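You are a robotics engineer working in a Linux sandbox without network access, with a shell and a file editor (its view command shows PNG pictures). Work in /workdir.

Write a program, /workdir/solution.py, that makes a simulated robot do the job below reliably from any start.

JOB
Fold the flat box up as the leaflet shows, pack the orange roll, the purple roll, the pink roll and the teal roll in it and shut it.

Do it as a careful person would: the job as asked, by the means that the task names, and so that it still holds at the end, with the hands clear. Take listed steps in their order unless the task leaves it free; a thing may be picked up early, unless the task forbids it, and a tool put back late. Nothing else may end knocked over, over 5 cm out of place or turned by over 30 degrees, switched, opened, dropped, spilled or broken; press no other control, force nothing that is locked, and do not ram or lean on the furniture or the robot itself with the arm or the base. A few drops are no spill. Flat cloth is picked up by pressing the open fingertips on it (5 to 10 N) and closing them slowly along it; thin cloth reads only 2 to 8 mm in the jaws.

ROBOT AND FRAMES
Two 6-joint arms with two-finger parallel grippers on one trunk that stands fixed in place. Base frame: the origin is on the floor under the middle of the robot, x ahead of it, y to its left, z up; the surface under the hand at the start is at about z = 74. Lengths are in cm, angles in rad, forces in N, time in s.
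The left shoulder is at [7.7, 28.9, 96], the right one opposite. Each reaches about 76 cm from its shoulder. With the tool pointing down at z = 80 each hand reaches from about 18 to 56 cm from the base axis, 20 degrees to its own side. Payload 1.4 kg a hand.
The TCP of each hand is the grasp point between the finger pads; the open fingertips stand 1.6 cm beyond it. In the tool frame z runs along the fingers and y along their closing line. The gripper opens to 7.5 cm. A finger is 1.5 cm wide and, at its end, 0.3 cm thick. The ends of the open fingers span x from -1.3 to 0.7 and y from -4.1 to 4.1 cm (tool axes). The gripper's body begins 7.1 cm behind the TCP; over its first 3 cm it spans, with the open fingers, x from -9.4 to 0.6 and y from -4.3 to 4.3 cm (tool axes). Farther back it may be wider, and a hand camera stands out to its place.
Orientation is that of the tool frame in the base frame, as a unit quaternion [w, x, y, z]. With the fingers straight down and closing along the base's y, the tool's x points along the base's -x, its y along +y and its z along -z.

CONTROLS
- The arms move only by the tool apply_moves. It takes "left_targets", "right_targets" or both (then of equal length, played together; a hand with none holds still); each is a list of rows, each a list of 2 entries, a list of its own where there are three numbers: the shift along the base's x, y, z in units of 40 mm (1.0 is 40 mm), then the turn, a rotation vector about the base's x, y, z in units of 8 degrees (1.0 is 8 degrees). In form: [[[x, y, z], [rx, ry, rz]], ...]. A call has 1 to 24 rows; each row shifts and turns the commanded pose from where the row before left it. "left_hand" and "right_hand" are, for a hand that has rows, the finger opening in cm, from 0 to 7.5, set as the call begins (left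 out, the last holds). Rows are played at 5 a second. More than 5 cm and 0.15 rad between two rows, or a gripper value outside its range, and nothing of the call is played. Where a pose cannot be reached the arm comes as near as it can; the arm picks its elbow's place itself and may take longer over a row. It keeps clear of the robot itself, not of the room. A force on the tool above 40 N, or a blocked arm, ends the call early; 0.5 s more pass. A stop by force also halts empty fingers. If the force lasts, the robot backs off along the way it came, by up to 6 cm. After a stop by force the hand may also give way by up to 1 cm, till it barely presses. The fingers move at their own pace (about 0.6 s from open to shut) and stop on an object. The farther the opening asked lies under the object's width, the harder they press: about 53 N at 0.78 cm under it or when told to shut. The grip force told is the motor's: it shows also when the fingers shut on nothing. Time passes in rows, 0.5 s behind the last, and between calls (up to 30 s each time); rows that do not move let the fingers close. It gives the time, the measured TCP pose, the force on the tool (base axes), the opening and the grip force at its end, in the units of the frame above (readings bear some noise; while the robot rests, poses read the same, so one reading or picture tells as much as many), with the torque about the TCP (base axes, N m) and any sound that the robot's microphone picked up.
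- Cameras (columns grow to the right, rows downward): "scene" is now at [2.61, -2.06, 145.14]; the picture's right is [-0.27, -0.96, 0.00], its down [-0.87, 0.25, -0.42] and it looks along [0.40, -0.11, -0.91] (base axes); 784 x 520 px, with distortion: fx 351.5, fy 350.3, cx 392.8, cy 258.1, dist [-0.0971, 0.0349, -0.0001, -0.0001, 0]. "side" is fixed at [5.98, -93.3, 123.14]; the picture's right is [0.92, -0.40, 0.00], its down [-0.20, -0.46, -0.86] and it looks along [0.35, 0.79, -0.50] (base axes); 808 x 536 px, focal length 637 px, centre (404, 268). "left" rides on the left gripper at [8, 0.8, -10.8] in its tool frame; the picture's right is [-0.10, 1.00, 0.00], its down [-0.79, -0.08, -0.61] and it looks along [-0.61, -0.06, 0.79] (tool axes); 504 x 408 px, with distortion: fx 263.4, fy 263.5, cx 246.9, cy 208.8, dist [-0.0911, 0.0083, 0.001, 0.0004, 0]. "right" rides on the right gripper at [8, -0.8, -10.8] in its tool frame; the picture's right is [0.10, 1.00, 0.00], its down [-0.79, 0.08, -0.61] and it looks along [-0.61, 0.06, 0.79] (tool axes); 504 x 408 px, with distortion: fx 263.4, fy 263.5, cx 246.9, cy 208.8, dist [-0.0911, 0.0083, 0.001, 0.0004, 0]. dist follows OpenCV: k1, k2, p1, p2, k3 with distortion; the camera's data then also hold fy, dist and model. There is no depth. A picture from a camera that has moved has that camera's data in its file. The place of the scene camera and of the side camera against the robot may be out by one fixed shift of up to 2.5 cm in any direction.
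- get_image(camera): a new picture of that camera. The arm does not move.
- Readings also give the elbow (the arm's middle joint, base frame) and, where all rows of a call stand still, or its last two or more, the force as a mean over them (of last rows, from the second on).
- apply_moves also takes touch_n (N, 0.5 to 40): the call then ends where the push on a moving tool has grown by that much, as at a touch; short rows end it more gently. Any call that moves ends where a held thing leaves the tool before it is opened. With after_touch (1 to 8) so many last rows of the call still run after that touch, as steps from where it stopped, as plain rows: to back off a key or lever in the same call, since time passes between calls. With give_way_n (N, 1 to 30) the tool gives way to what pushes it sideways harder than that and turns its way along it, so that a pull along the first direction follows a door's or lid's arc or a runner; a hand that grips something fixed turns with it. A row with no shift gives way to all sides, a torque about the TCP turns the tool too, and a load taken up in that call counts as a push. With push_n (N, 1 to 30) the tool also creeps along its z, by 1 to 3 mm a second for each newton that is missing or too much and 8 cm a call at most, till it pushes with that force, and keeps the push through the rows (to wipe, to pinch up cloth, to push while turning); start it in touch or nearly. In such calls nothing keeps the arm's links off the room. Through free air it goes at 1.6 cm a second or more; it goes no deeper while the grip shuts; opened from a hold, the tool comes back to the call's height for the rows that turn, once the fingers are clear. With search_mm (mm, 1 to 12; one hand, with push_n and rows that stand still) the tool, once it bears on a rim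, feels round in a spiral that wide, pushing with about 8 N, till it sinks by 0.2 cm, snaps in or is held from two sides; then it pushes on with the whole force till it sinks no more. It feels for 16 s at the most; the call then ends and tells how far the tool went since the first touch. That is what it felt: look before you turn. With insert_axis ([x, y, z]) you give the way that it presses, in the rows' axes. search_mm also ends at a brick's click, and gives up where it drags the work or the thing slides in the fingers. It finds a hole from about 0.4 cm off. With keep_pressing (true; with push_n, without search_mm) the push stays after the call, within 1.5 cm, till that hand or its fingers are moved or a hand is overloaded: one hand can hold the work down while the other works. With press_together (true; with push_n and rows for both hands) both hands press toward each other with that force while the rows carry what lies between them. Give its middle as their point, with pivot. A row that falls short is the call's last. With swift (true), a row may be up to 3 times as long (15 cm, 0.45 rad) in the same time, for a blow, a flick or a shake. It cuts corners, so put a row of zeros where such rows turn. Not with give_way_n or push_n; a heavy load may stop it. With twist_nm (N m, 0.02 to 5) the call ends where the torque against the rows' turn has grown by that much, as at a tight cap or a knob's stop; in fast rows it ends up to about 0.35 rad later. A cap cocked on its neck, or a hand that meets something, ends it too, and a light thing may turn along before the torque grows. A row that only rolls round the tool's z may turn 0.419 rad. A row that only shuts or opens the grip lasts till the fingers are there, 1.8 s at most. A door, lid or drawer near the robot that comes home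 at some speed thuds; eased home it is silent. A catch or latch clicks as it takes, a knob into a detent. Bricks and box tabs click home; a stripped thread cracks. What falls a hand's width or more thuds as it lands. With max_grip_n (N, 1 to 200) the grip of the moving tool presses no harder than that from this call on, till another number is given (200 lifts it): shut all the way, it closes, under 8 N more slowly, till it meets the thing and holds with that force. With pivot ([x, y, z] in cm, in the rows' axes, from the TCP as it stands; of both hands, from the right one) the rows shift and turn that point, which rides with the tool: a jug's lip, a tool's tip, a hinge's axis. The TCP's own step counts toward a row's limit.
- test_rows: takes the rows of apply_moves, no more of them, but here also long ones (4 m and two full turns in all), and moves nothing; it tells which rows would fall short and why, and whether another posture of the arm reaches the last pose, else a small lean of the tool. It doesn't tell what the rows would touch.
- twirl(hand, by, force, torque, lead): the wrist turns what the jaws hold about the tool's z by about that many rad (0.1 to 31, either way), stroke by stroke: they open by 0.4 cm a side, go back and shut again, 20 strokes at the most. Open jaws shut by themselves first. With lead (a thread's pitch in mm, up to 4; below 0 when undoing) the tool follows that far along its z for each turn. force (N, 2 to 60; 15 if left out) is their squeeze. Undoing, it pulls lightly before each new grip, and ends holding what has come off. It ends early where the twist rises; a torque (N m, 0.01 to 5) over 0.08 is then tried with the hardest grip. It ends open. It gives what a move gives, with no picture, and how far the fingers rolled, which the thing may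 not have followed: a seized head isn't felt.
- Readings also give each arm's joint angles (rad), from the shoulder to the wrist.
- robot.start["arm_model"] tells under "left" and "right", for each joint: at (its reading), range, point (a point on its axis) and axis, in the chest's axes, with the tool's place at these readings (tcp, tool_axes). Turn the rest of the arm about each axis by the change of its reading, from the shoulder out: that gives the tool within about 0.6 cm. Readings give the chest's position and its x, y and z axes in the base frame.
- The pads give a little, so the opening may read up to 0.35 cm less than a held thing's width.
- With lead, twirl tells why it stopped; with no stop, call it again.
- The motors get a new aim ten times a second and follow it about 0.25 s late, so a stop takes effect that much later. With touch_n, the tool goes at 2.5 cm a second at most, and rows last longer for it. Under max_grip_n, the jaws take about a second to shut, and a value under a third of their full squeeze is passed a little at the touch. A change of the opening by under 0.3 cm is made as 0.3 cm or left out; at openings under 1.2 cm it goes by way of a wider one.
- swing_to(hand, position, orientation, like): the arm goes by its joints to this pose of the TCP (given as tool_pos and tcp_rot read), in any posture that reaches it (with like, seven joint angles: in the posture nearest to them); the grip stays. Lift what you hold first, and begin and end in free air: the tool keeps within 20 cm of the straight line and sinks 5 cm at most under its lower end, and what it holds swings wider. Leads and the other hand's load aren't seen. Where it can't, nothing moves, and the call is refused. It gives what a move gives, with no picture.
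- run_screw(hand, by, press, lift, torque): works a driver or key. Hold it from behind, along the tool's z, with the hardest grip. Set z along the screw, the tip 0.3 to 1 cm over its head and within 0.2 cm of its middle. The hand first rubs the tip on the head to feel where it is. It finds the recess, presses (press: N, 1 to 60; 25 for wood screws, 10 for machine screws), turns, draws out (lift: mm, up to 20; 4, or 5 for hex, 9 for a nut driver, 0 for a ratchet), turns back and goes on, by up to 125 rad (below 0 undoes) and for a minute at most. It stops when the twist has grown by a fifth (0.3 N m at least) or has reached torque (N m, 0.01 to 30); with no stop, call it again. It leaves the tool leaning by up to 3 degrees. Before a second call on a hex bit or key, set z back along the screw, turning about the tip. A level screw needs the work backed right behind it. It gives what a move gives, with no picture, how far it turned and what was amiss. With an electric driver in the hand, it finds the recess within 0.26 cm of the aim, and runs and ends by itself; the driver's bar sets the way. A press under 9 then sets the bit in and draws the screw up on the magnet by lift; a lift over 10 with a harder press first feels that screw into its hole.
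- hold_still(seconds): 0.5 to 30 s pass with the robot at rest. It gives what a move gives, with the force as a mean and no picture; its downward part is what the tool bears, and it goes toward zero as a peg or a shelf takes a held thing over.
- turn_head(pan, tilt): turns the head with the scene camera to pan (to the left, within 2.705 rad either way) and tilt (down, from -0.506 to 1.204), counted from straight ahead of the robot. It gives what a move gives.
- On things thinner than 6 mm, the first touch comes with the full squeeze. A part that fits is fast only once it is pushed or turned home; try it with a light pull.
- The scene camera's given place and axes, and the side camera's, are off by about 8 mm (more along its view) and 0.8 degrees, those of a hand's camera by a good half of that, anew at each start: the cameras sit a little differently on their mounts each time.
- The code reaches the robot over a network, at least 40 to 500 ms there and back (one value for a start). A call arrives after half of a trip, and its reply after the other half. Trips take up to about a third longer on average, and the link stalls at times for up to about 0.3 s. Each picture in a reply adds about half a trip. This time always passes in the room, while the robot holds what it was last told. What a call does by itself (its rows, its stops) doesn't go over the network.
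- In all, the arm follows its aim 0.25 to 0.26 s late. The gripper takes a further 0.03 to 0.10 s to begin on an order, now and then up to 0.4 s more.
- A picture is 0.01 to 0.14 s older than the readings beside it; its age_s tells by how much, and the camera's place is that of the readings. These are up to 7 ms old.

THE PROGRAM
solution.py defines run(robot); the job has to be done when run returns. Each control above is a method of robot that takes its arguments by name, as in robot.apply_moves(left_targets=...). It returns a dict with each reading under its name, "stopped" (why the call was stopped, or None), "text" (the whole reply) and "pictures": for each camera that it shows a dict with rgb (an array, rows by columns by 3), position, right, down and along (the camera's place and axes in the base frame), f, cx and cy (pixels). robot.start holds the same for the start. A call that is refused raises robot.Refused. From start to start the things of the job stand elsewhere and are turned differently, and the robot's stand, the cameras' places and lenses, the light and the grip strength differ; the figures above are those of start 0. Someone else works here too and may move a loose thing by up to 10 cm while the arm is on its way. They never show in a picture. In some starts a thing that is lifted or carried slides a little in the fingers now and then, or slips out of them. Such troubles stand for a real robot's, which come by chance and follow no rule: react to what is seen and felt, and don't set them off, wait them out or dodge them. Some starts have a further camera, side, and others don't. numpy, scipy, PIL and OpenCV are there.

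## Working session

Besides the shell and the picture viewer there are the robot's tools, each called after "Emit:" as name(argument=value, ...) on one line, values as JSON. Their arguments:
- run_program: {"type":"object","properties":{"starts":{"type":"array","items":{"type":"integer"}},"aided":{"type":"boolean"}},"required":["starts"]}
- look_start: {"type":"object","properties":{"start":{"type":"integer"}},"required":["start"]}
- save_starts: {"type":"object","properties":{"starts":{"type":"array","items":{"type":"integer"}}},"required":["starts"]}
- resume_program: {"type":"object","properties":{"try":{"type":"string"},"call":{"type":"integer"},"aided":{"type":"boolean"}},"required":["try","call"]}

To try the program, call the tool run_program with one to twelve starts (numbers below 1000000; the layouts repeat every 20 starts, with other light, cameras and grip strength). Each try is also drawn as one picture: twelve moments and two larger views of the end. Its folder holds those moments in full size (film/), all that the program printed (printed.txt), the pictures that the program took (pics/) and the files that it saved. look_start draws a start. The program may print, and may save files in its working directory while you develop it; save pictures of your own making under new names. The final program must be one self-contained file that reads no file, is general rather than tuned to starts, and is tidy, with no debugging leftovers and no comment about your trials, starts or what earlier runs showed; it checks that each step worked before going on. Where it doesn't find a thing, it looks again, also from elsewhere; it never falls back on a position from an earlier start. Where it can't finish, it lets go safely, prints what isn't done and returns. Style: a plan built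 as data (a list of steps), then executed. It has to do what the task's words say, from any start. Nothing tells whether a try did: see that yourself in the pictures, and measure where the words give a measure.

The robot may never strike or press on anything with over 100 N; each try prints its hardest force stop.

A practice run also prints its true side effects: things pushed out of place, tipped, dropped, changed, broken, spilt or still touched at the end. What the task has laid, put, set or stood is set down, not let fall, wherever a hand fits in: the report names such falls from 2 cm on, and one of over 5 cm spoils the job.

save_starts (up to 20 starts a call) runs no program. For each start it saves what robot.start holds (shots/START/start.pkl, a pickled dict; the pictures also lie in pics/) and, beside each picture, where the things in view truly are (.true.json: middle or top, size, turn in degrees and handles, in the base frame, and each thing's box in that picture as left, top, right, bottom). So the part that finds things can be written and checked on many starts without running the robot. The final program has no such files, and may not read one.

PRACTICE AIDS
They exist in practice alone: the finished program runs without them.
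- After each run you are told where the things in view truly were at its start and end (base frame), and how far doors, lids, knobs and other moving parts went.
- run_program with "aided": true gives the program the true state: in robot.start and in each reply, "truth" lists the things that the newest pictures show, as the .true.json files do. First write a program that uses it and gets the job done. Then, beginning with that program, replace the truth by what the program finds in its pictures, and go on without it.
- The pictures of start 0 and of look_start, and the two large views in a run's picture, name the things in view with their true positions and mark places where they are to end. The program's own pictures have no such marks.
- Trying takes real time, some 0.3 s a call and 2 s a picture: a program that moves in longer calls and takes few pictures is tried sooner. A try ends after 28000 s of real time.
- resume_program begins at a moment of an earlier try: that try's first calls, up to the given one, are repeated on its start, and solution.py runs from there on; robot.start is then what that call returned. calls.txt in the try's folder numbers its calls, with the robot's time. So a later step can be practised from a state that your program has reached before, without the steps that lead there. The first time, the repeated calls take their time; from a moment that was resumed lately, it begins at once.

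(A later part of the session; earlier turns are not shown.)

```bash
cd /workdir && cat src/c_robot.py src/d_fold.py
```

```text
# ---------------------------------------------------------------- moving the arms

STIFFNESS = vec(8000, 8000, 8000, 1000, 1000, 1000)        # of the motors, N cm / rad
FLEX = vec(2, 2, 3, 10, 10, 10) * 1e-5                     # of what the motors do not read, rad / N cm
STICTION = vec(.005, -.003, .016, .0115, .014, .012)       # how far friction lets a joint trail, rad
STICTION_BY_REACH = vec(0, .00065, 0, 0, 0, 0)             # more of it for each cm that the wrist is out
MOST_GIVE = .42                                            # a joint that trails by much more counts as blocked, rad
SAG = vec(0, .0025, .005, 0, 0, 0)
PLATFORM = vec(-40, -42, 79), vec(16.6, 42, 86)             # corners of the plate that carries the arms
PARKED = {"left": vec(.2, -.3, .4, .9, 0, 0), "right": vec(-1, -.3, .4, .9, 0, 0)}
ERRORS = {"left": slice(3, 9), "right": slice(9, 15), "scene": slice(15, 21)}


class Stopped(Failed):
    """The robot ended a move early."""


def wrench(force, lever=(0, 0, 0)):
    """A force that acts at lever from the TCP."""
    return np.r_[force, np.cross(lever, force)]


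def block_distance(points, low, high):
    return np.linalg.norm(np.maximum(np.maximum(low - points, points - high), 0), axis=-1)


class Arm(Linkage):
    """One arm. Its true joints are the read ones plus an offset that the hand camera measures."""

    def __init__(self, name, start):
        points = np.array(start["arm_model"][name]["point"]) @ np.array(start["chest axes"]) + start["chest position"]
        super().__init__(vec(*points[0, :2], points[1, 2]))
        self.name = name
        self.offset = np.zeros(6)
        self.mounts = []
        self.unsure = False
        self.read(start)
        self.accept()
        (p, R), view = self.reading, View(start["pictures"][name])
        self.camera = R.T @ (view.eye - p), R.T @ view.R

    def read(self, reply):
        w, *xyz = reply[self.name + "_tcp_rot"]
        self.reading = vec(*reply[self.name + "_tool_pos"]), Rotation.from_quat([*xyz, w]).as_matrix()
        self.felt = vec(*reply[self.name + "_force"], *np.multiply(reply[self.name + "_torque"], 100))
        self.opening = reply[self.name + "_opening"]
        self.squeeze = reply[self.name + "_finger_force"]

    def accept(self):
        """Take the measured pose as the commanded one, as the robot does after a stop."""
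        self.told = self.reading
        self.aim = self.joints(*self.reading)
        self.slack, self.trim, self.load = np.zeros((3, 6))

    @property
    def q(self):
        q = self.joints(*self.reading) + self.offset
        torque = self.jacobian(q).T @ self.felt
        friction = 1.15 * self.stiction(q) * STIFFNESS
        return q + FLEX * (torque - np.clip(torque, -friction, friction))

    @property
    def now(self):
        return self.pose(self.q)

    @property
    def goal(self):
        return self.aim + self.offset

    def tip_error(self):
        """How far the fingertips are from where they were sent."""
        (p, R), (goal, axes) = self.now, self.pose(self.goal)
        return p - goal + TIP * (R - axes)[:, 2]

    def stiction(self, q):
        return STICTION + STICTION_BY_REACH * max(np.linalg.norm((self.frames(q)[0][4] - self.base)[:2]), 8)

    def margin(self, q):
        """How far joints are from their limits; negative where they cannot be reached."""
        q = q - self.offset
        return np.nan_to_num(np.minimum(q - LOWEST, HIGHEST - q).min(-1), nan=-1)

    def raised(self, q, by):
        """Joints that have the hand higher up, its fingers swung outward where the reach asks for it."""
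        p, R = self.pose(q)
        options = [self.joints(p + UP * by, turn(np.cross(p - self.base, UP) / 45, lean) @ R) for lean in (0, 6, 15, 30, 50)]
        return next((o for o in options if self.margin(o) > .02), q)

    def give(self, q, load):
        """How far the joints yield to a load that the hand exerts."""
        places, axes, p, _ = self.frames(q)
        return (np.cross(axes, p[..., None, :] - places) @ load[:3] + axes @ load[3:]) * (1 / STIFFNESS + FLEX)

    def command(self, q, load):
        """The pose to command so that the arm, for all its friction, gets to joints q and exerts load there."""
        aim = q - self.offset
        self.slack = np.clip(self.slack + 400 * (aim - self.aim), -1, 1)
        self.aim, self.load = aim, load
        give = self.give(q, load)
        ahead = aim + self.slack * self.stiction(q) - SAG + self.trim + give / max(1, np.abs(give).max() / MOST_GIVE)
        self.told = self.pose(np.clip(ahead, LOWEST + .004, HIGHEST - .004))
        return self.told


class Robot:
    """The two arms, and what is known of the things round them."""

    def __init__(self, api):
        self.api = api
        self.arms = {name: Arm(name, api.start) for name in HANDS}
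        self.box = None
        self.leaflet = None
        self.bracing = None
        self.low_things = []
        self.scene_error = np.zeros(6)
        self.doubt = np.diag(np.r_[np.zeros(15), 1.5, 1.5, 1.5, .012, .012, .012] ** 2)
        for name, arm in self.arms.items():
            J = arm.jacobian(arm.q)[:3]
            self.doubt[ERRORS[name], ERRORS[name]] = np.linalg.inv(np.diag(np.radians([1.5, 3, 3, 4, 2.5, 2.5]) ** -2) + J.T @ J)

    def take(self, reply):
        for arm in self.arms.values():
            arm.read(reply)
        return reply

    def play(self, paths, grips=None, loads=None, squeeze=None, wait=0, **options):
        """Play joint paths, one row a point. A hand's load grows to the given one over the first rows."""
        count = max(map(len, paths.values())) + wait
        poses = {}
        for name, path in paths.items():
            arm = self.arms[name]
            if arm.margin(np.array(path)).min() < -.03:
                raise Failed(f"the {name} arm cannot reach there")
        for name, path in paths.items():
            arm = self.arms[name]
            before, after = arm.load, (loads or {}).get(name, np.zeros(6))
            shares = np.minimum(1, np.arange(1, count + 1) / min(4, count))[:, None]
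            ramp = after if np.ndim(after) == 2 else before + (after - before) * shares
            poses[name] = [arm.told] + [arm.command(path[min(i, len(path) - 1)], ramp[min(i, len(ramp) - 1)])
                                        for i in range(count)]
        rows = {name: [] for name in paths}
        for i in range(count):
            steps = {name: (p[i + 1][0] - p[i][0], rotation_vector(p[i + 1][1] @ p[i][1].T)) for name, p in poses.items()}
            parts = 1 + int(max(max(np.linalg.norm(a) / 4.5, np.linalg.norm(b) / .14) for a, b in steps.values()))
            for name, (a, b) in steps.items():
                rows[name] += [[list(a / 4 / parts), list(np.degrees(b) / 8 / parts)]] * parts
        options.update({name + "_hand": float(np.clip(width, 0, 7.5)) for name, width in (grips or {}).items()})
        if squeeze:
            options["max_grip_n"] = squeeze
        for i in range(0, max(map(len, rows.values())), 24):
            reply = self.take(self.api.apply_moves(**{n + "_targets": r[i:i + 24] for n, r in rows.items()}, **options))
            trouble = reply["stopped"] or next((f"{k}: {v}" for k, v in reply.items() if "out of reach" in k), None)
            if trouble:
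                return self.recover(trouble, bool(reply["stopped"]), paths, grips, loads, squeeze, wait)
        return reply

    def recover(self, trouble, both, paths, grips, loads, squeeze, wait):
        """After a stop, press again with a hand that held the box, and go on if only a grip was reported loose."""
        holder = self.bracing if both and self.bracing and self.bracing.name not in paths else None
        hold = holder and (holder.goal, holder.load)
        for name, arm in self.arms.items():
            if both or name in paths or name in trouble:
                arm.accept()
                arm.unsure |= "reach" in trouble
        for share in (.5, 1) if holder else ():
            self.play({holder.name: [hold[0]]}, loads={holder.name: share * hold[1]}, wait=2)
        if "left the tool" not in trouble:
            raise Stopped(trouble)
        rest = {name: path[np.abs(np.array(path) - self.arms[name].q).sum(1).argmin():] for name, path in paths.items()}
        return self.play(rest, grips, loads, squeeze, wait)

    def move(self, arm, *poses, step=1.5, swing=5, grip=None, load=None, **options):
        """Move one hand through poses on straight lines, by step cm or swing degrees a row at most."""
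        path, last = [], arm.pose(arm.goal)
        for pose in poses or [last]:
            angle = np.degrees(np.linalg.norm(rotation_vector(pose[1] @ last[1].T)))
            count = max(1, int(np.ceil(max(np.linalg.norm(pose[0] - last[0]) / step, angle / swing))))
            path += [arm.joints(*between(last, pose, (i + 1) / count)) for i in range(count)]
            last = pose
        return self.play({arm.name: path}, None if grip is None else {arm.name: grip},
                         None if load is None else {arm.name: load}, **options)

    def settle(self, arm, within=.12, tries=4, most=.03):
        """Trim the command until the hand is where it was sent."""
        for _ in range(tries):
            error = arm.goal - arm.q
            effects = arm.jacobian(arm.q, arm.now[0] + TIP * arm.now[1][:, 2]) * error * vec(1, 1, 1, 8, 8, 8)[:, None]
            if np.linalg.norm(effects.sum(1)) < within:
                return
            wrong = np.linalg.norm(effects, axis=0) > within / 2
            arm.trim = np.clip(arm.trim + error * (wrong & (arm.slack * np.sign(error) > .9)), -most, most)
            arm.slack = np.where(wrong, np.sign(error), arm.slack)
            self.move(arm, load=arm.load, wait=1)

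    def land(self, arm, pose, gap=.6):
        """Lower the hand in short steps until it touches; how much higher than pose it does."""
        self.move(arm, lifted(pose, gap), step=.5, wait=1)
        for height in np.arange(gap, -2.2, -.2):
            p, R = arm.now
            above = (p - pose[0] + TIP * (R - pose[1])[:, 2])[2]
            if arm.felt[2] > 5.5 or above > height + .85:
                return above
            self.move(arm, lifted(pose, height - .2), wait=1)
        raise Failed("the fingers found nothing to stand on")

    def rise(self, arm, by=5):
        self.play({arm.name: [arm.raised(arm.goal, height) for height in np.linspace(0, by, int(by) + 1)[1:]]})

    def other(self, arm):
        return self.arms["left" if arm.name == "right" else "right"]

    def clearance(self, arm, q, opening, box=None, touching=(), other=True, press=0):
        """How far the arm stays from everything at joints q. The fingers may be on the panels named in touching."""
        q = np.nan_to_num(q)
        centres, radii = arm.balls(q, opening)
        soft = centres[..., 2:] - TABLE
        if box or self.box:
            soft = np.concatenate([soft, (box or self.box).distances(centres)], -1)
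        if touching:
            soft[..., :2 * len(FINGER_BALLS), :] += np.where(np.isin(["base"] + NAMES, ["base", *touching]), np.inf, 1)
        soft = soft.min(-1)
        as_told = arm.balls(q - arm.offset + arm.give(q, wrench(-1.2 * press * UP)), opening)[0]
        gaps = [soft, block_distance(centres, *PLATFORM) - .5, block_distance(as_told, *PLATFORM) - .5]
        own = np.linalg.norm(centres[..., None, :] - centres[..., None, UPPER_BALLS, :], axis=-1).min(-1) - 6.5
        own[..., UPPER_BALLS.start:UPPER_BALLS.stop + 7] = np.inf
        gaps.append(own)
        if self.leaflet is not None:
            gaps.append((centres - self.leaflet[0]) @ self.leaflet[1])
        for middle, radius, top in self.low_things:
            out = np.maximum(np.linalg.norm(centres[..., :2] - middle[:2], axis=-1) - radius, 0)
            gaps.append(np.hypot(out, np.maximum(centres[..., 2] - top, 0)))
        if other is not False:
            partner = self.other(arm)
            places, sizes = partner.balls(partner.goal[None] if other is True else other, partner.opening if other is True else WIDE)
            places, sizes = places.reshape(-1, 3), np.tile(sizes, len(places))
            squares = (centres ** 2).sum(-1)[..., None] + (places ** 2).sum(-1) - 2 * centres @ places.T
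            gaps.append((np.sqrt(np.maximum(squares, 0)) - sizes).min(-1) - 2.7)
        return (np.min(gaps, 0) - radii).min(-1)

    def travel(self, arm, pose, grip=None):
        """Go to a pose through free air, round whatever is in the way."""
        start, end = arm.goal, arm.joints(*pose)
        if arm.margin(end) < 0:
            raise Failed(f"the {arm.name} arm cannot reach there")
        width = max(arm.opening, grip or 0)

        def line(*stops):
            return np.concatenate([np.linspace(a, b, 2 + int(np.abs((b - a) * vec(55, 45, 40, 30, 28, 22)).max() / 2.5))[1:]
                                   for a, b in zip(stops, stops[1:])])

        raised = arm.raised
        ends = self.clearance(arm, np.array([start, end]), width)
        routes = [()] + [(raised(start, a), raised(end, b)) for a, b in ((4, 4), (9, 9), (3, 14), (14, 3), (18, 18))]
        random = np.random.default_rng(0)
        for _ in range(150):
            via = np.clip(raised((start + end) / 2, 8) + random.normal(0, .4, 6), LOWEST + .1, HIGHEST - .1)
            routes.append((raised(start, random.uniform(0, 14)), via, raised(end, random.uniform(0, 14))))
        best = -np.inf, None
        for route in routes:
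            path = line(start, *route, end)
            steps = np.arange(1, len(path) + 1)
            wanted = np.minimum(2.5, np.minimum(ends[0] - .2 + .2 * steps, ends[1] - .4 + .2 * steps[::-1]))
            spare = (self.clearance(arm, path, width) - wanted).min()
            best = max(best, (spare, path), key=lambda pair: pair[0])
            if spare >= 0:
                break
        if best[0] < -1.5:
            raise Failed(f"no free way for the {arm.name} hand")
        arm.trim = np.zeros(6)
        self.play({arm.name: best[1]}, None if grip is None else {arm.name: grip}, wait=2)
        if arm.unsure:
            *xyz, w = Rotation.from_matrix(arm.told[1]).as_quat()
            self.take(self.api.swing_to(hand=arm.name, position=list(arm.told[0]), orientation=[w, *xyz]))
            arm.unsure = False

    def park(self, arm):
        self.travel(arm, arm.pose(PARKED[arm.name]), WIDE)

    def make_way(self, arm, poses):
        """Park the other hand if it is near any of these poses."""
        partner = self.other(arm)
        q = arm.joints(np.array([p for p, _ in poses]), np.array([R for _, R in poses]))
        centres = [each.balls(joints, WIDE)[0].reshape(-1, 3) for each, joints in ((arm, q), (partner, partner.goal))]
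        if np.nanmin(np.linalg.norm(centres[0][:, None] - centres[1], axis=-1)) < 18:
            self.park(partner)

    # ------------------------------------------------------------ looking

    def view(self, camera):
        """A new picture. A hand camera's pose is corrected by all that is known of its arm."""
        view = View(self.api.get_image(camera=camera)["pictures"][camera])
        if camera in self.arms:
            arm = self.arms[camera]
            place, axes = arm.camera
            arm.reading = placed(view.eye, view.R @ axes.T, place)
            if len(arm.mounts) < 5 and (arm.opening > 5 or not arm.mounts):
                arm.mounts.append(mount_shift(view, arm.reading, arm.opening))
            p, R = arm.now
            view.eye, view.R = p + R @ (place + np.median(arm.mounts, 0)), R @ axes
        else:
            view.shift(self.scene_error)
        balls = [[part[:-4 if name == camera else None] for part in arm.balls(arm.q, arm.opening)]
                 for name, arm in self.arms.items()]
        view.balls = np.vstack([b[0] for b in balls]), np.concatenate([b[1] for b in balls]) + .1
        return view

    def look(self, camera, ranges=None, slid=.6):
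        """Measure the box with a camera, and with it that camera's own errors.

        ranges gives for each crease in doubt the span that its angle may lie in;
        slid is how far the box may have moved.
        """
        view, box, ranges = self.view(camera), self.box, ranges or {}
        link = np.zeros((6, 21))
        link[:, :3] = -np.array([[*X, 0, 0, 0], [*Y, 0, 0, 0], np.radians([*np.cross(UP, view.eye - box.origin), *UP])]).T
        arm = self.arms.get(camera)
        link[:, ERRORS[camera]] = arm.jacobian(arm.q, view.eye) if arm else np.eye(6)
        loose = {name: 3.0 for name in NAMES[1:] if box.angles[name] and name not in ranges}
        tries = []
        for far in (slid, 2.5 + slid):
            doubt = self.doubt + np.diag(np.r_[far, far, 3 * far, np.zeros(18)] ** 2)
            prior = link @ doubt @ link.T + np.diag(vec(.15, .15, .15, .007, .007, .007) ** 2)
            fit = best_fit(view, box, prior, loose if arm else {}, ranges)
            tries.append((fit.score - 8 * len(tries), fit, doubt, prior))
            if fit.agree > .8 * fit.count:
                break
        _, fit, doubt, prior = max(tries, key=lambda each: each[0])
        self.seen = fit
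        if not fit.good:
            raise Failed("the box is not seen where it should be")
        gain = doubt @ link.T @ np.linalg.inv(prior)
        change = gain @ fit.change
        self.doubt = doubt - gain @ (prior - fit.spread) @ gain.T
        for name, each in self.arms.items():
            each.offset = each.offset + change[ERRORS[name]]
        self.scene_error = self.scene_error + change[ERRORS["scene"]]
        self.box = Box(box.place + change[:3], fit.box.angles)
        return fit


# ---------------------------------------------------------------- placing a hand

def tool(line, roll=0, lean=0, flip=1):
    """Fingers down and closing along the level way line. roll lifts the finger on that side,
    lean swings the fingers to the left of line, and flip = -1 puts the camera on the other side."""
    y = line * flip
    return turn(np.cross(line, UP), roll) @ turn(line, lean) @ np.c_[np.cross(UP, y), y, -UP]


def placed(point, R, tip=(0, 0, TIP)):
    """The pose that brings a point of the tool to a point in the room."""
    return point - R @ np.asarray(tip, float), R


def lifted(pose, by):
    return pose[0] + UP * by, pose[1]


def merit(robot, arm, poses, opening=WIDE, **options):
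    """How well the arm takes all these poses: negative if one is out of reach or not clear."""
    q = arm.joints(np.array([p for p, _ in poses]), np.array([R for _, R in poses]))
    margin = arm.margin(q).min()
    if margin < 0 or np.abs(np.diff(q[:, 5])).max(initial=0) > 2.5:
        return margin - 9
    return min(margin * 10 - .4, robot.clearance(arm, q, opening, **{'touching': NAMES, **options}).min())


def choose(options, rate, what):
    """The option with the highest rating, which has to be positive."""
    options = list(options)
    ratings = [rate(option) for option in options]
    if max(ratings) <= 0:
        raise Failed(f"no way to {what}")
    return options[int(np.argmax(ratings))]
```

```bash
cd /workdir && cat src/e_roll.py src/f_twist.py
```

```text
# ---------------------------------------------------------------- folding a panel off the table

STICKS, SLIDES = 36, 62  # slants between a panel and a pad: below one its edge sticks, above the other it slides
PRESS, INWARD = 22, 2    # how the thumb bears on the card, N
CREASE_YIELD = 1.25      # N cm for each cm of crease
CREASE_LENGTH = {name: 3.5 if "ear" in name else 15 if "wing" in name else 14.4 if name == "flap" else 16 for name in NAMES}
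WIDTH = {"far side": 3.92, "near side": 3.92, "front wall": 3.89, "wall top": .68, "inner wall": 3.71,
         "back wall": 3.92, "lid": 16.27, "flap": 3.1, "far wing": 3.1, "near wing": 3.1}


def springs_back_to(angle):
    return np.maximum(.6 * (angle - 13), 0)


def crease_torque(name, angle, rest):
    return CREASE_YIELD * CREASE_LENGTH[name] * np.clip((angle - rest) / (15 + rest / 1.5), -1, 1)


def heading(degrees):
    return vec(cos(degrees), sin(degrees))


def cross(a, b):
    return a[0] * b[1] - a[1] * b[0]


class Section:
    """A hand in a cut across a chain of panels. Points are (out, up) from the first crease, which lies on the table."""

    def __init__(self, robot, arm, chain, along, lean, flip):
        self.robot, self.arm, self.chain = robot, arm, chain
        self.along, self.lean, self.flip = along, lean, flip
        self.widths = np.array([WIDTH[name] for name in chain])
        self.aim()

    def aim(self):
        middle, self.axis = self.robot.box.crease(self.chain[0])
        self.axis = unit(self.axis * [1, 1, 0])
        self.middle, self.out = middle + self.axis * self.along, np.cross(UP, self.axis)
        self.rests = np.array([self.robot.box.angles[name] for name in self.chain])

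    def point(self, out, up):
        return self.middle + self.out * out + UP * up

    def pose(self, point, roll, side=0, back=0):
        """The hand with its fingertips' line through point, which lies side cm outward of the jaws' middle."""
        R = tool(self.out, roll, self.lean, self.flip)
        corner = .55 * np.sign(self.lean * self.flip)
        return placed(self.point(*(point + back * heading(roll + 90))), R, (corner, self.flip * side, TIP))

    def thumbed(self, roll, opening, thumb, back=0):
        return self.pose(thumb, roll, -opening / 2, back)

    def load(self, pose, point, force, twist=0):
        """A force (out, up) at a point, and a torque that folds."""
        return wrench(self.out * force[0] + UP * force[1], self.point(*point) - pose[0]) + np.r_[0, 0, 0, self.axis * twist]

    def bent(self, total):
        """The creases' angles where they share alike in raising the last panel to this angle."""
        return self.rests + (total - self.rests.sum()) / len(self.chain)

    def corners(self, angles):
        slopes = np.cumsum(angles)
        return np.cumsum(np.c_[np.r_[0, self.widths * cos(slopes)], np.r_[0, self.widths * sin(slopes)]], 0)

    def edge(self, angles):
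        """The outer rim of the last panel's edge."""
        return self.corners(angles)[-1] + HALF * heading(sum(angles) - 90)

    def grip(self, total, inset, depth, steepest=90):
        """The roll, the opening and the thumb's place that hold the panel at an angle; None if there are none.

        The thumb stands inset from the crease. The edge sticks depth up the other pad until the panel slants
        enough to let it slide.
        """
        roll, way, deep = 0, heading(total), .38 * self.widths.sum()

        def roll_for(depth):
            roll = np.degrees(np.arctan2(*edge[::-1]) - np.arcsin(min(1, depth / np.linalg.norm(edge))))
            return roll if total - roll < 90 else np.degrees(np.arctan2(*(edge - depth * way)[::-1]))

        for _ in range(2):
            thumb = vec(-inset, HALF + .28 * sin(np.clip(roll, 0, steepest)))
            edge = self.edge(self.bent(total)) - thumb
            roll = roll_for(np.interp(total - roll_for(depth), (SLIDES, SLIDES + 25), (depth, deep)))
        locked, roll = roll > steepest > total - SLIDES, min(roll, steepest)
        opening = edge @ heading(roll) if total - roll < 90 else cross(edge, way) / sin(total - roll)
        return None if locked or opening < 1.3 or edge @ heading(roll) < .45 else (roll, opening, thumb)

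    def pinch(self, angles, roll, depth, back=0):
        """With the edge depth up the outer pad and the inner fingertip on the panel: the pose and the opening."""
        slant = min(sum(angles) - roll, 90)
        opening = (depth * cos(slant) + 2 * HALF) / sin(slant)
        return self.pose(self.edge(angles), roll, opening / 2, back - depth), opening

    def bending(self, pose, angles, press):
        """The load that bends the creases while it keeps the first one on the table."""
        return self.load(pose, (0, 0), (0, -press), crease_torque(self.chain[0], angles[0], self.rests[0]))

    def room(self, poses, opening, press=5, also=()):
        """For each pose how well the arm takes it; negative if it does not."""
        q = self.arm.joints(np.array([p for p, _ in poses]), np.array([R for _, R in poses]))
        touching = [PANELS[self.chain[0]][0]] + family(self.chain[0]) + list(also)
        return np.minimum(self.arm.margin(q) * 10 - .5, self.robot.clearance(self.arm, q, opening, None, touching, False, press) - .3)


def sections(robot, chain, alongs=(0, -1.5, 1.5, -3, 3), leans=(0, -10, 10, -20, 20)):
    return [Section(robot, arm, chain, along, lean, flip)
            for arm in robot.arms.values() for along in alongs for lean in leans for flip in (1, -1)]


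def first_grip(cut):
    """How far behind the crease the thumb can stand, and how far up the other pad the edge then lies."""
    width, rest = cut.widths.sum(), cut.rests.sum()
    depth = np.clip(cut.edge(cut.rests)[1], 0, (.38 if rest < 50 else .6) * width)
    return next(d for d in np.arange(width + 1.5 - .6 * (rest < 50), 0, -.05) if cut.grip(rest, d, depth)[1] < 6.6), depth


def best_section(robot, chain):
    """The hand and its place that fold a chain best, and a rating that is negative if none does."""
    cuts = sections(robot, chain)
    inset, depth = first_grip(cuts[0])
    first, opening, thumb = cuts[0].grip(cuts[0].rests.sum(), inset, depth)
    rolls = np.r_[first, np.arange(38, first, -5.)[::-1]]

    def rate(cut):
        poses = [cut.thumbed(first, opening, thumb, 7)] + [cut.thumbed(roll, opening, thumb) for roll in rolls]
        rooms = np.minimum.accumulate(cut.room(poses, WIDE, PRESS))[1:]
        cut.steepest, room = rolls[rooms > 0].max(initial=0), rooms[rolls >= 20][0]
        leaning = abs(cut.lean) / (45 if depth > .6 else 4)
        return room if room < 0 else max(.01, min(room, 1.5) + cut.steepest / 12 - leaning - abs(cut.along) / 20)

    return max(((rate(cut), cut) for cut in cuts), key=lambda pair: pair[0])


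def plant_thumb(robot, chain):
    """Press one finger on the card behind a crease, with the other just outside the panel's edge."""
    rating, cut = best_section(robot, chain)
    if rating < 0:
        raise Failed(f"no way to fold the {chain[-1]}")
    arm, (inset, depth) = cut.arm, first_grip(cut)
    roll, opening, thumb = cut.grip(cut.rests.sum(), inset, depth)
    roll -= 1.5
    note("thumb", chain, arm.name, cut.along, cut.lean, cut.flip, cut.steepest, f"rest {cut.rests.sum():.0f} inset {inset:.1f} depth {depth:.1f}")
    robot.make_way(arm, [cut.thumbed(roll, opening, thumb, 7), cut.thumbed(cut.steepest, opening, thumb)])
    robot.travel(arm, cut.thumbed(roll, opening, thumb, 7), WIDE)
    robot.look(arm.name)
    cut.aim()
    robot.move(arm, cut.thumbed(roll, opening + .2, thumb, 1.2), step=1, wait=1)
    robot.settle(arm, .25)
    cut.middle += UP * robot.land(arm, cut.thumbed(roll, opening + .2, thumb))
    down = cut.thumbed(roll, opening, thumb)
    robot.move(arm, down, load=cut.load(down, thumb, (0, -2)), grip=opening - .2, squeeze=20, wait=3)
    for share in (.5, 1):
        robot.move(arm, load=cut.load(down, thumb, (0, -PRESS * share)), wait=3)
    return cut, inset, depth


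def lift_thumb(robot, cut, inset, roll, reached):
    thumb = vec(-inset, 2 * HALF)
    back = cut.thumbed(np.clip(roll, 12, 25), WIDE, thumb)
    robot.move(cut.arm, back, swing=7, load=cut.load(back, thumb, (0, -.6 * PRESS)), grip=WIDE, wait=2)
    robot.move(cut.arm, load=cut.load(back, thumb, (0, -1)), wait=3)
    robot.rise(cut.arm)
    robot.box = robot.box.folded(dict(zip(cut.chain, np.maximum(cut.rests, springs_back_to(cut.bent(reached))))))


def fold(robot, chain):
    """Start a flat panel's fold: with the thumb planted, the other finger carries its edge up by friction."""
    cut, inset, depth = plant_thumb(robot, chain)
    arm, reached, waits = cut.arm, cut.rests.sum(), 0
    roll, opening, thumb = cut.grip(reached, inset, depth)
    robot.move(arm, load=cut.load(arm.pose(arm.goal), thumb, (-INWARD, -PRESS)), grip=0, squeeze=10, wait=3)
    trace(f"total {reached:.0f} roll {roll:.0f} opening {opening:.2f} wider {arm.opening + .25 - opening:.2f} inset {inset:.2f}")
    inset += np.clip(arm.opening + .25 - opening, -.8, .3)
    while waits < 3 and inset > .2:
        total = next((t for t in reached + vec(10, 7, 4) if t < 70 and cut.grip(t, inset, depth, cut.steepest)), None)
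        if total is None:
            break
        roll, opening, thumb = cut.grip(total, inset, depth, cut.steepest)
        goal = cut.thumbed(roll, opening, thumb)
        try:
            robot.move(arm, goal, swing=4.5, load=cut.load(goal, thumb, (-INWARD, -PRESS), 25))
        except Stopped:
            break
        wider = arm.opening + .25 - opening
        trace(f"total {total:.0f} roll {roll:.0f} opening {opening:.2f} wider {wider:.2f} inset {inset:.2f}")
        if wider < -.7:
            break
        if wider < 0:
            inset += wider / cos(roll)
            cut.middle += cut.out * wider / cos(roll)
        reached, waits = (reached, waits + 1) if wider > .4 else (total, 0)
    lift_thumb(robot, cut, inset, roll, reached)


def flatten(robot, chain, most):
    """Push a steep panel over to the angle most: with the thumb planted, the other fingertip pushes its face."""
    cut, inset, depth = plant_thumb(robot, chain)
    arm, reached, roll = cut.arm, cut.rests.sum(), 0
    for total in np.linspace(reached, most, 8)[1:]:
        grip = cut.grip(total, inset, depth, cut.steepest)
        if not grip:
            break
        roll, opening, thumb = grip
        goal = cut.thumbed(roll, opening, thumb)
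        try:
            robot.move(arm, goal, swing=4.5, grip=opening - .25, squeeze=20, load=cut.load(goal, thumb, (-INWARD, -PRESS), 10), wait=1)
        except Stopped:
            break
        trace(f"total {total:.0f} roll {roll:.0f} opening {opening:.2f} wider {arm.opening + .25 - opening:.2f} inset {inset:.2f}")
        reached = total
    lift_thumb(robot, cut, inset, roll, reached)


def take_edge(robot, cut, roll, depth, closed, press):
    """Straddle a raised edge and shut the jaws on it, while the panel rises to the angles closed."""
    arm = cut.arm
    robot.travel(arm, cut.pinch(cut.rests, roll, depth, depth + 5)[0], 6)
    robot.look(arm.name)
    cut.aim()
    pose, opening = cut.pinch(cut.rests, roll, depth)
    robot.move(arm, cut.pinch(cut.rests, roll, depth, depth + 1)[0], step=1, grip=opening + 1.2, wait=1)
    robot.settle(arm, .25)
    if cut.edge(cut.rests)[1] - depth * cos(roll) < .4:
        cut.middle += UP * robot.land(arm, pose)
    else:
        robot.move(arm, pose, step=.4, wait=2)
    for share in (1 / 3, 2 / 3, 1):
        cut.middle += UP * .1
        angles = cut.rests + (closed - cut.rests) * share
        pose, opening = cut.pinch(angles, roll, depth)
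        robot.move(arm, pose, load=cut.bending(pose, angles, press), grip=opening * (opening > 1.2), squeeze=200, step=.6, wait=2)


def steer(robot, cut, start, end, depth, press, wait=0):
    """Bend a pinched panel's chain from one set of angles to another."""
    count = max(1, int(np.ceil(max(np.abs(np.cumsum(end - start)).max() / 20, np.linalg.norm(cut.edge(end) - cut.edge(start)) / 5))))
    for i in range(count):
        stages = [start + (end - start) * (i + share) / count for share in (.25, .5, .75, 1)]
        poses = [cut.pinch(angles, sum(angles) - 90, depth)[0] for angles in stages]
        robot.move(cut.arm, *poses, swing=9, step=3, load=cut.bending(poses[-1], stages[-1], press), wait=wait * (i == count - 1))
        cut.rests = np.maximum(cut.rests, springs_back_to(stages[-1]))


def curl(robot, chain, most=165):
    """Pinch a raised panel and turn it over, so that it springs back to a steep angle."""
    press, rolls = 5 * len(chain), np.arange(-25, most - 89, 5.)

    def depth_at(cut, roll):
        return min(2.2, (cut.edge(cut.rests)[1] + HALF) / cos(roll), (cut.widths[-1] - .6) * sin(cut.rests.sum() - roll))

    def rate(cut):
        turning = cut.room([cut.pinch(cut.bent(90 + roll), roll, 2)[0] for roll in rolls], 1)
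        entering = cut.room([cut.pinch(cut.rests, roll, depth_at(cut, roll), back)[0] for roll in rolls[:6] for back in (0, 6)], 6)
        starts = np.flatnonzero(np.minimum(turning[:6], entering.reshape(-1, 2).min(1)) > 0)
        if not len(starts):
            return -1
        first = starts[np.abs(rolls[starts] - np.clip(cut.rests.sum() - 40, -25, 0)).argmin()]
        cut.rolls = rolls[first], rolls[first + np.argmax(np.r_[turning[first:], -1] < 0) - 1]
        return cut.rolls[1] - .4 * max(cut.rolls[0] - cut.rests.sum() + 40, 0) - abs(cut.lean) / 6 - abs(cut.along) / 3

    cut = choose(sections(robot, chain, leans=range(-30, 31, 10)), rate, f"turn the {chain[-1]} over")
    arm, (first, last) = cut.arm, cut.rolls
    depth = depth_at(cut, first)
    note("curl", chain, arm.name, cut.along, cut.lean, cut.flip, cut.rolls, round(depth, 1))
    closed, over = cut.bent(90 + first), cut.bent(90 + last)
    robot.make_way(arm, [cut.pinch(cut.bent(90 + roll), roll, depth, back)[0] for roll in (first, last / 2, last) for back in (0, 7)])
    take_edge(robot, cut, first, depth, closed, press)
    steer(robot, cut, closed, over, depth, press, wait=2)
    eased = cut.bent(max(cut.rests.sum(), 90 + first))
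    steer(robot, cut, over, eased, depth, 1, wait=1)
    robot.move(arm, grip=3, wait=3)
    robot.move(arm, cut.pinch(eased, sum(eased) - 90, depth, depth + 4)[0], step=1.2, grip=4)
    robot.box = robot.box.folded(dict(zip(chain, cut.rests)))
    return cut


# ---------------------------------------------------------------- folding a raised panel, with the other hand holding the box

def joints_of(arm, poses):
    return arm.joints(np.array([p for p, _ in poses]), np.array([R for _, R in poses]))


def pinched(box, name, point, way, flip, back=0):
    """The hand with its fingertips round a point of a panel, pointing along way (both as on the flat blank)."""
    R = box.turns[NAMES.index(name)] @ np.c_[np.cross(UP * flip, way), UP * flip, way]
    return placed(box.on(name, point), R, (0, 0, TIP + back))


def brace_pose(robot, arm, spots, partner, press=5):
    """A pose that presses the shut fingers on one of these spots, clear of the partner's joints; None if there is none."""
    if robot.bracing is arm and robot.clearance(arm, arm.goal, 0, touching=NAMES, other=partner) > 0:
        return arm.pose(arm.goal)
    slants = [(roll, lean) for roll in (0, 15, -15, 30, -30, 45, -45) for lean in (0, 20, -20, -40)]
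    options = [(placed(robot.box.at((*spot, 2 * HALF)), tool(turn(UP, heading) @ X, *slant)), np.hypot(*slant))
               for spot in spots for heading in range(0, 360, 30) for slant in slants]
    q = np.array([joints_of(arm, [lifted(pose, by) for pose, _ in options]) for by in (0, 5)])
    ratings = np.minimum(arm.margin(q).min(0) * 10 - .6, 2)
    flat = [name for name, R in zip(NAMES, robot.box.turns) if R[2, 2] > cos(15)]
    for i in np.flatnonzero(ratings > 0):
        ratings[i] = min(ratings[i], robot.clearance(arm, q[:, i], 0, None, flat, partner, press).min())
    ratings += (ratings > 0) * (1 - np.array([slant for _, slant in options]) / 50)
    return options[ratings.argmax()][0] if ratings.max() > 0 else None


def brace(robot, arm, pose, press=5, slant=0):
    """Hold the box down with one hand."""
    if pose is None:
        raise Failed("no way to hold the box")
    if robot.bracing is arm and np.allclose(pose[0], arm.pose(arm.goal)[0]):
        return
    let_go(robot)
    note("brace", arm.name, ((pose[0] + TIP * pose[1][:, 2] - robot.box.origin) @ robot.box.R).round(1), (pose[1][:, 2] @ robot.box.R).round(1))
    robot.make_way(arm, [pose, lifted(pose, 6)])
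    robot.travel(arm, lifted(pose, 5), 0)
    pose = lifted(pose, robot.land(arm, pose))
    for force in np.r_[np.arange(7, press - 2, 7), press + vec(0, 3, 6, 9)]:
        robot.move(arm, pose, load=wrench((slant - UP) * force, TIP * pose[1][:, 2]), wait=2)
        if arm.felt[2] > .75 * press and force >= press:
            break
    robot.bracing = arm


def let_go(robot):
    arm, robot.bracing = robot.bracing, None
    if arm:
        robot.move(arm, wait=4)
        robot.rise(arm)


def twist(robot, name, grips, held, most, spots):
    """Pinch a panel at one of the grips (point, way, flip, cost) and turn it over its crease.

    held gives the angles at which the creases that carry the panel are kept meanwhile.
    """
    rest = robot.box.angles[name]
    angles = np.arange(most, rest - 1, -7.5)[::-1]
    boxes = [robot.box.folded({**held, name: angle}) for angle in angles]

    def astride(box, grip, R, back):
        return placed(box.on(name, grip[0]), R, (0, 0, TIP + back))

    def span(arm, grip):
        poses = [pinched(box, name, *grip[:3]) for box in boxes]
        q = joints_of(arm, poses + [astride(robot.box, grip, R, 6) for _, R in poses[:5]])
        room = np.minimum(arm.margin(q) * 10 - .6, robot.clearance(arm, q, 3, None, [name, *held], False) - .5)
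        for first in np.flatnonzero(np.minimum(room[:5], room[len(poses):]) > 0)[:1]:
            end = first + np.argmax(np.r_[room[first:len(poses)], -1] < 0)
            if angles[end - 1] > 13 + rest / .6 + 15:
                rating = angles[end - 1] - 2 * first - 5 * grip[3] - 8 * (robot.bracing is arm)
                yield rating, arm, grip, angles[first:end], poses[first:end]

    options = [option for arm in robot.arms.values() for grip in grips for option in span(arm, grip)]
    for _, arm, grip, angles, poses in sorted(options, key=lambda option: -option[0])[:8]:
        above = astride(robot.box, grip, poses[0][1], 6)
        hold = brace_pose(robot, robot.other(arm), spots, joints_of(arm, [above, lifted(poses[-1], 5)] + poses[::4]))
        if hold is not None:
            break
    else:
        raise Failed(f"no way to turn the {name}")
    note("twist", name, arm.name, *grip, angles[[0, -1]])
    brace(robot, robot.other(arm), hold)
    robot.travel(arm, above, 5.5)
    robot.look(arm.name)
    box = robot.box
    poses = [pinched(box.folded({**held, name: angle}), name, *grip[:3]) for angle in angles]
    robot.move(arm, astride(box, grip, poses[0][1], 3), step=1, wait=1)
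    robot.settle(arm, .3)
    robot.move(arm, astride(box, grip, poses[0][1], 0), step=.7, wait=1)
    robot.move(arm, poses[0], step=.5, grip=0, squeeze=200, wait=4)
    axis = box.folded(held).crease(name)[1]
    done = 1
    while done < len(poses) and arm.felt[3:] @ -axis < crease_torque(name, 90, 0) + 20:
        stop = min(done + (5 if angles[done] < 80 else 1), len(poses))
        robot.move(arm, *poses[done:stop], swing=8, load=np.r_[0, 0, 0, axis * crease_torque(name, angles[stop - 1], rest)], wait=1)
        done = stop
    robot.box = box.folded({name: max(rest, springs_back_to(angles[done - 1]))})
    back = [pose for pose, angle in zip(poses[:done], angles) if angle >= robot.box.angles[name]][::-1]
    robot.move(arm, *back, astride(robot.box, grip, back[-1][1], 0), swing=8, wait=1)
    robot.move(arm, grip=3, wait=3)
    robot.move(arm, astride(robot.box, grip, back[-1][1], 3.5), step=1.2)


def fold_ear(robot, name):
    side, end = np.sign(PANELS[name][1])
    grips = []
    for slant in (0, -15, 15, -25):
        way = vec(-side * cos(slant), end * sin(slant), 0)
        for flip in (1, -1):
            roomy = np.cross(UP * flip, way)[1] * end < 0
            if slant <= 15 * roomy:
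                grips.append((vec(side * (10.2 if roomy else 10.5), end * (10.7 if roomy else 11.4), 0), way, flip, abs(slant) / 10 if roomy else 3.5 + slant / 15))
    twist(robot, name, grips, {PANELS[name][0]: 90}, 150, [(-6 * side, 15.5), (0, 15.5), (-6 * side, 11), (-5 * side, -5), (-5 * side, -18)])
```

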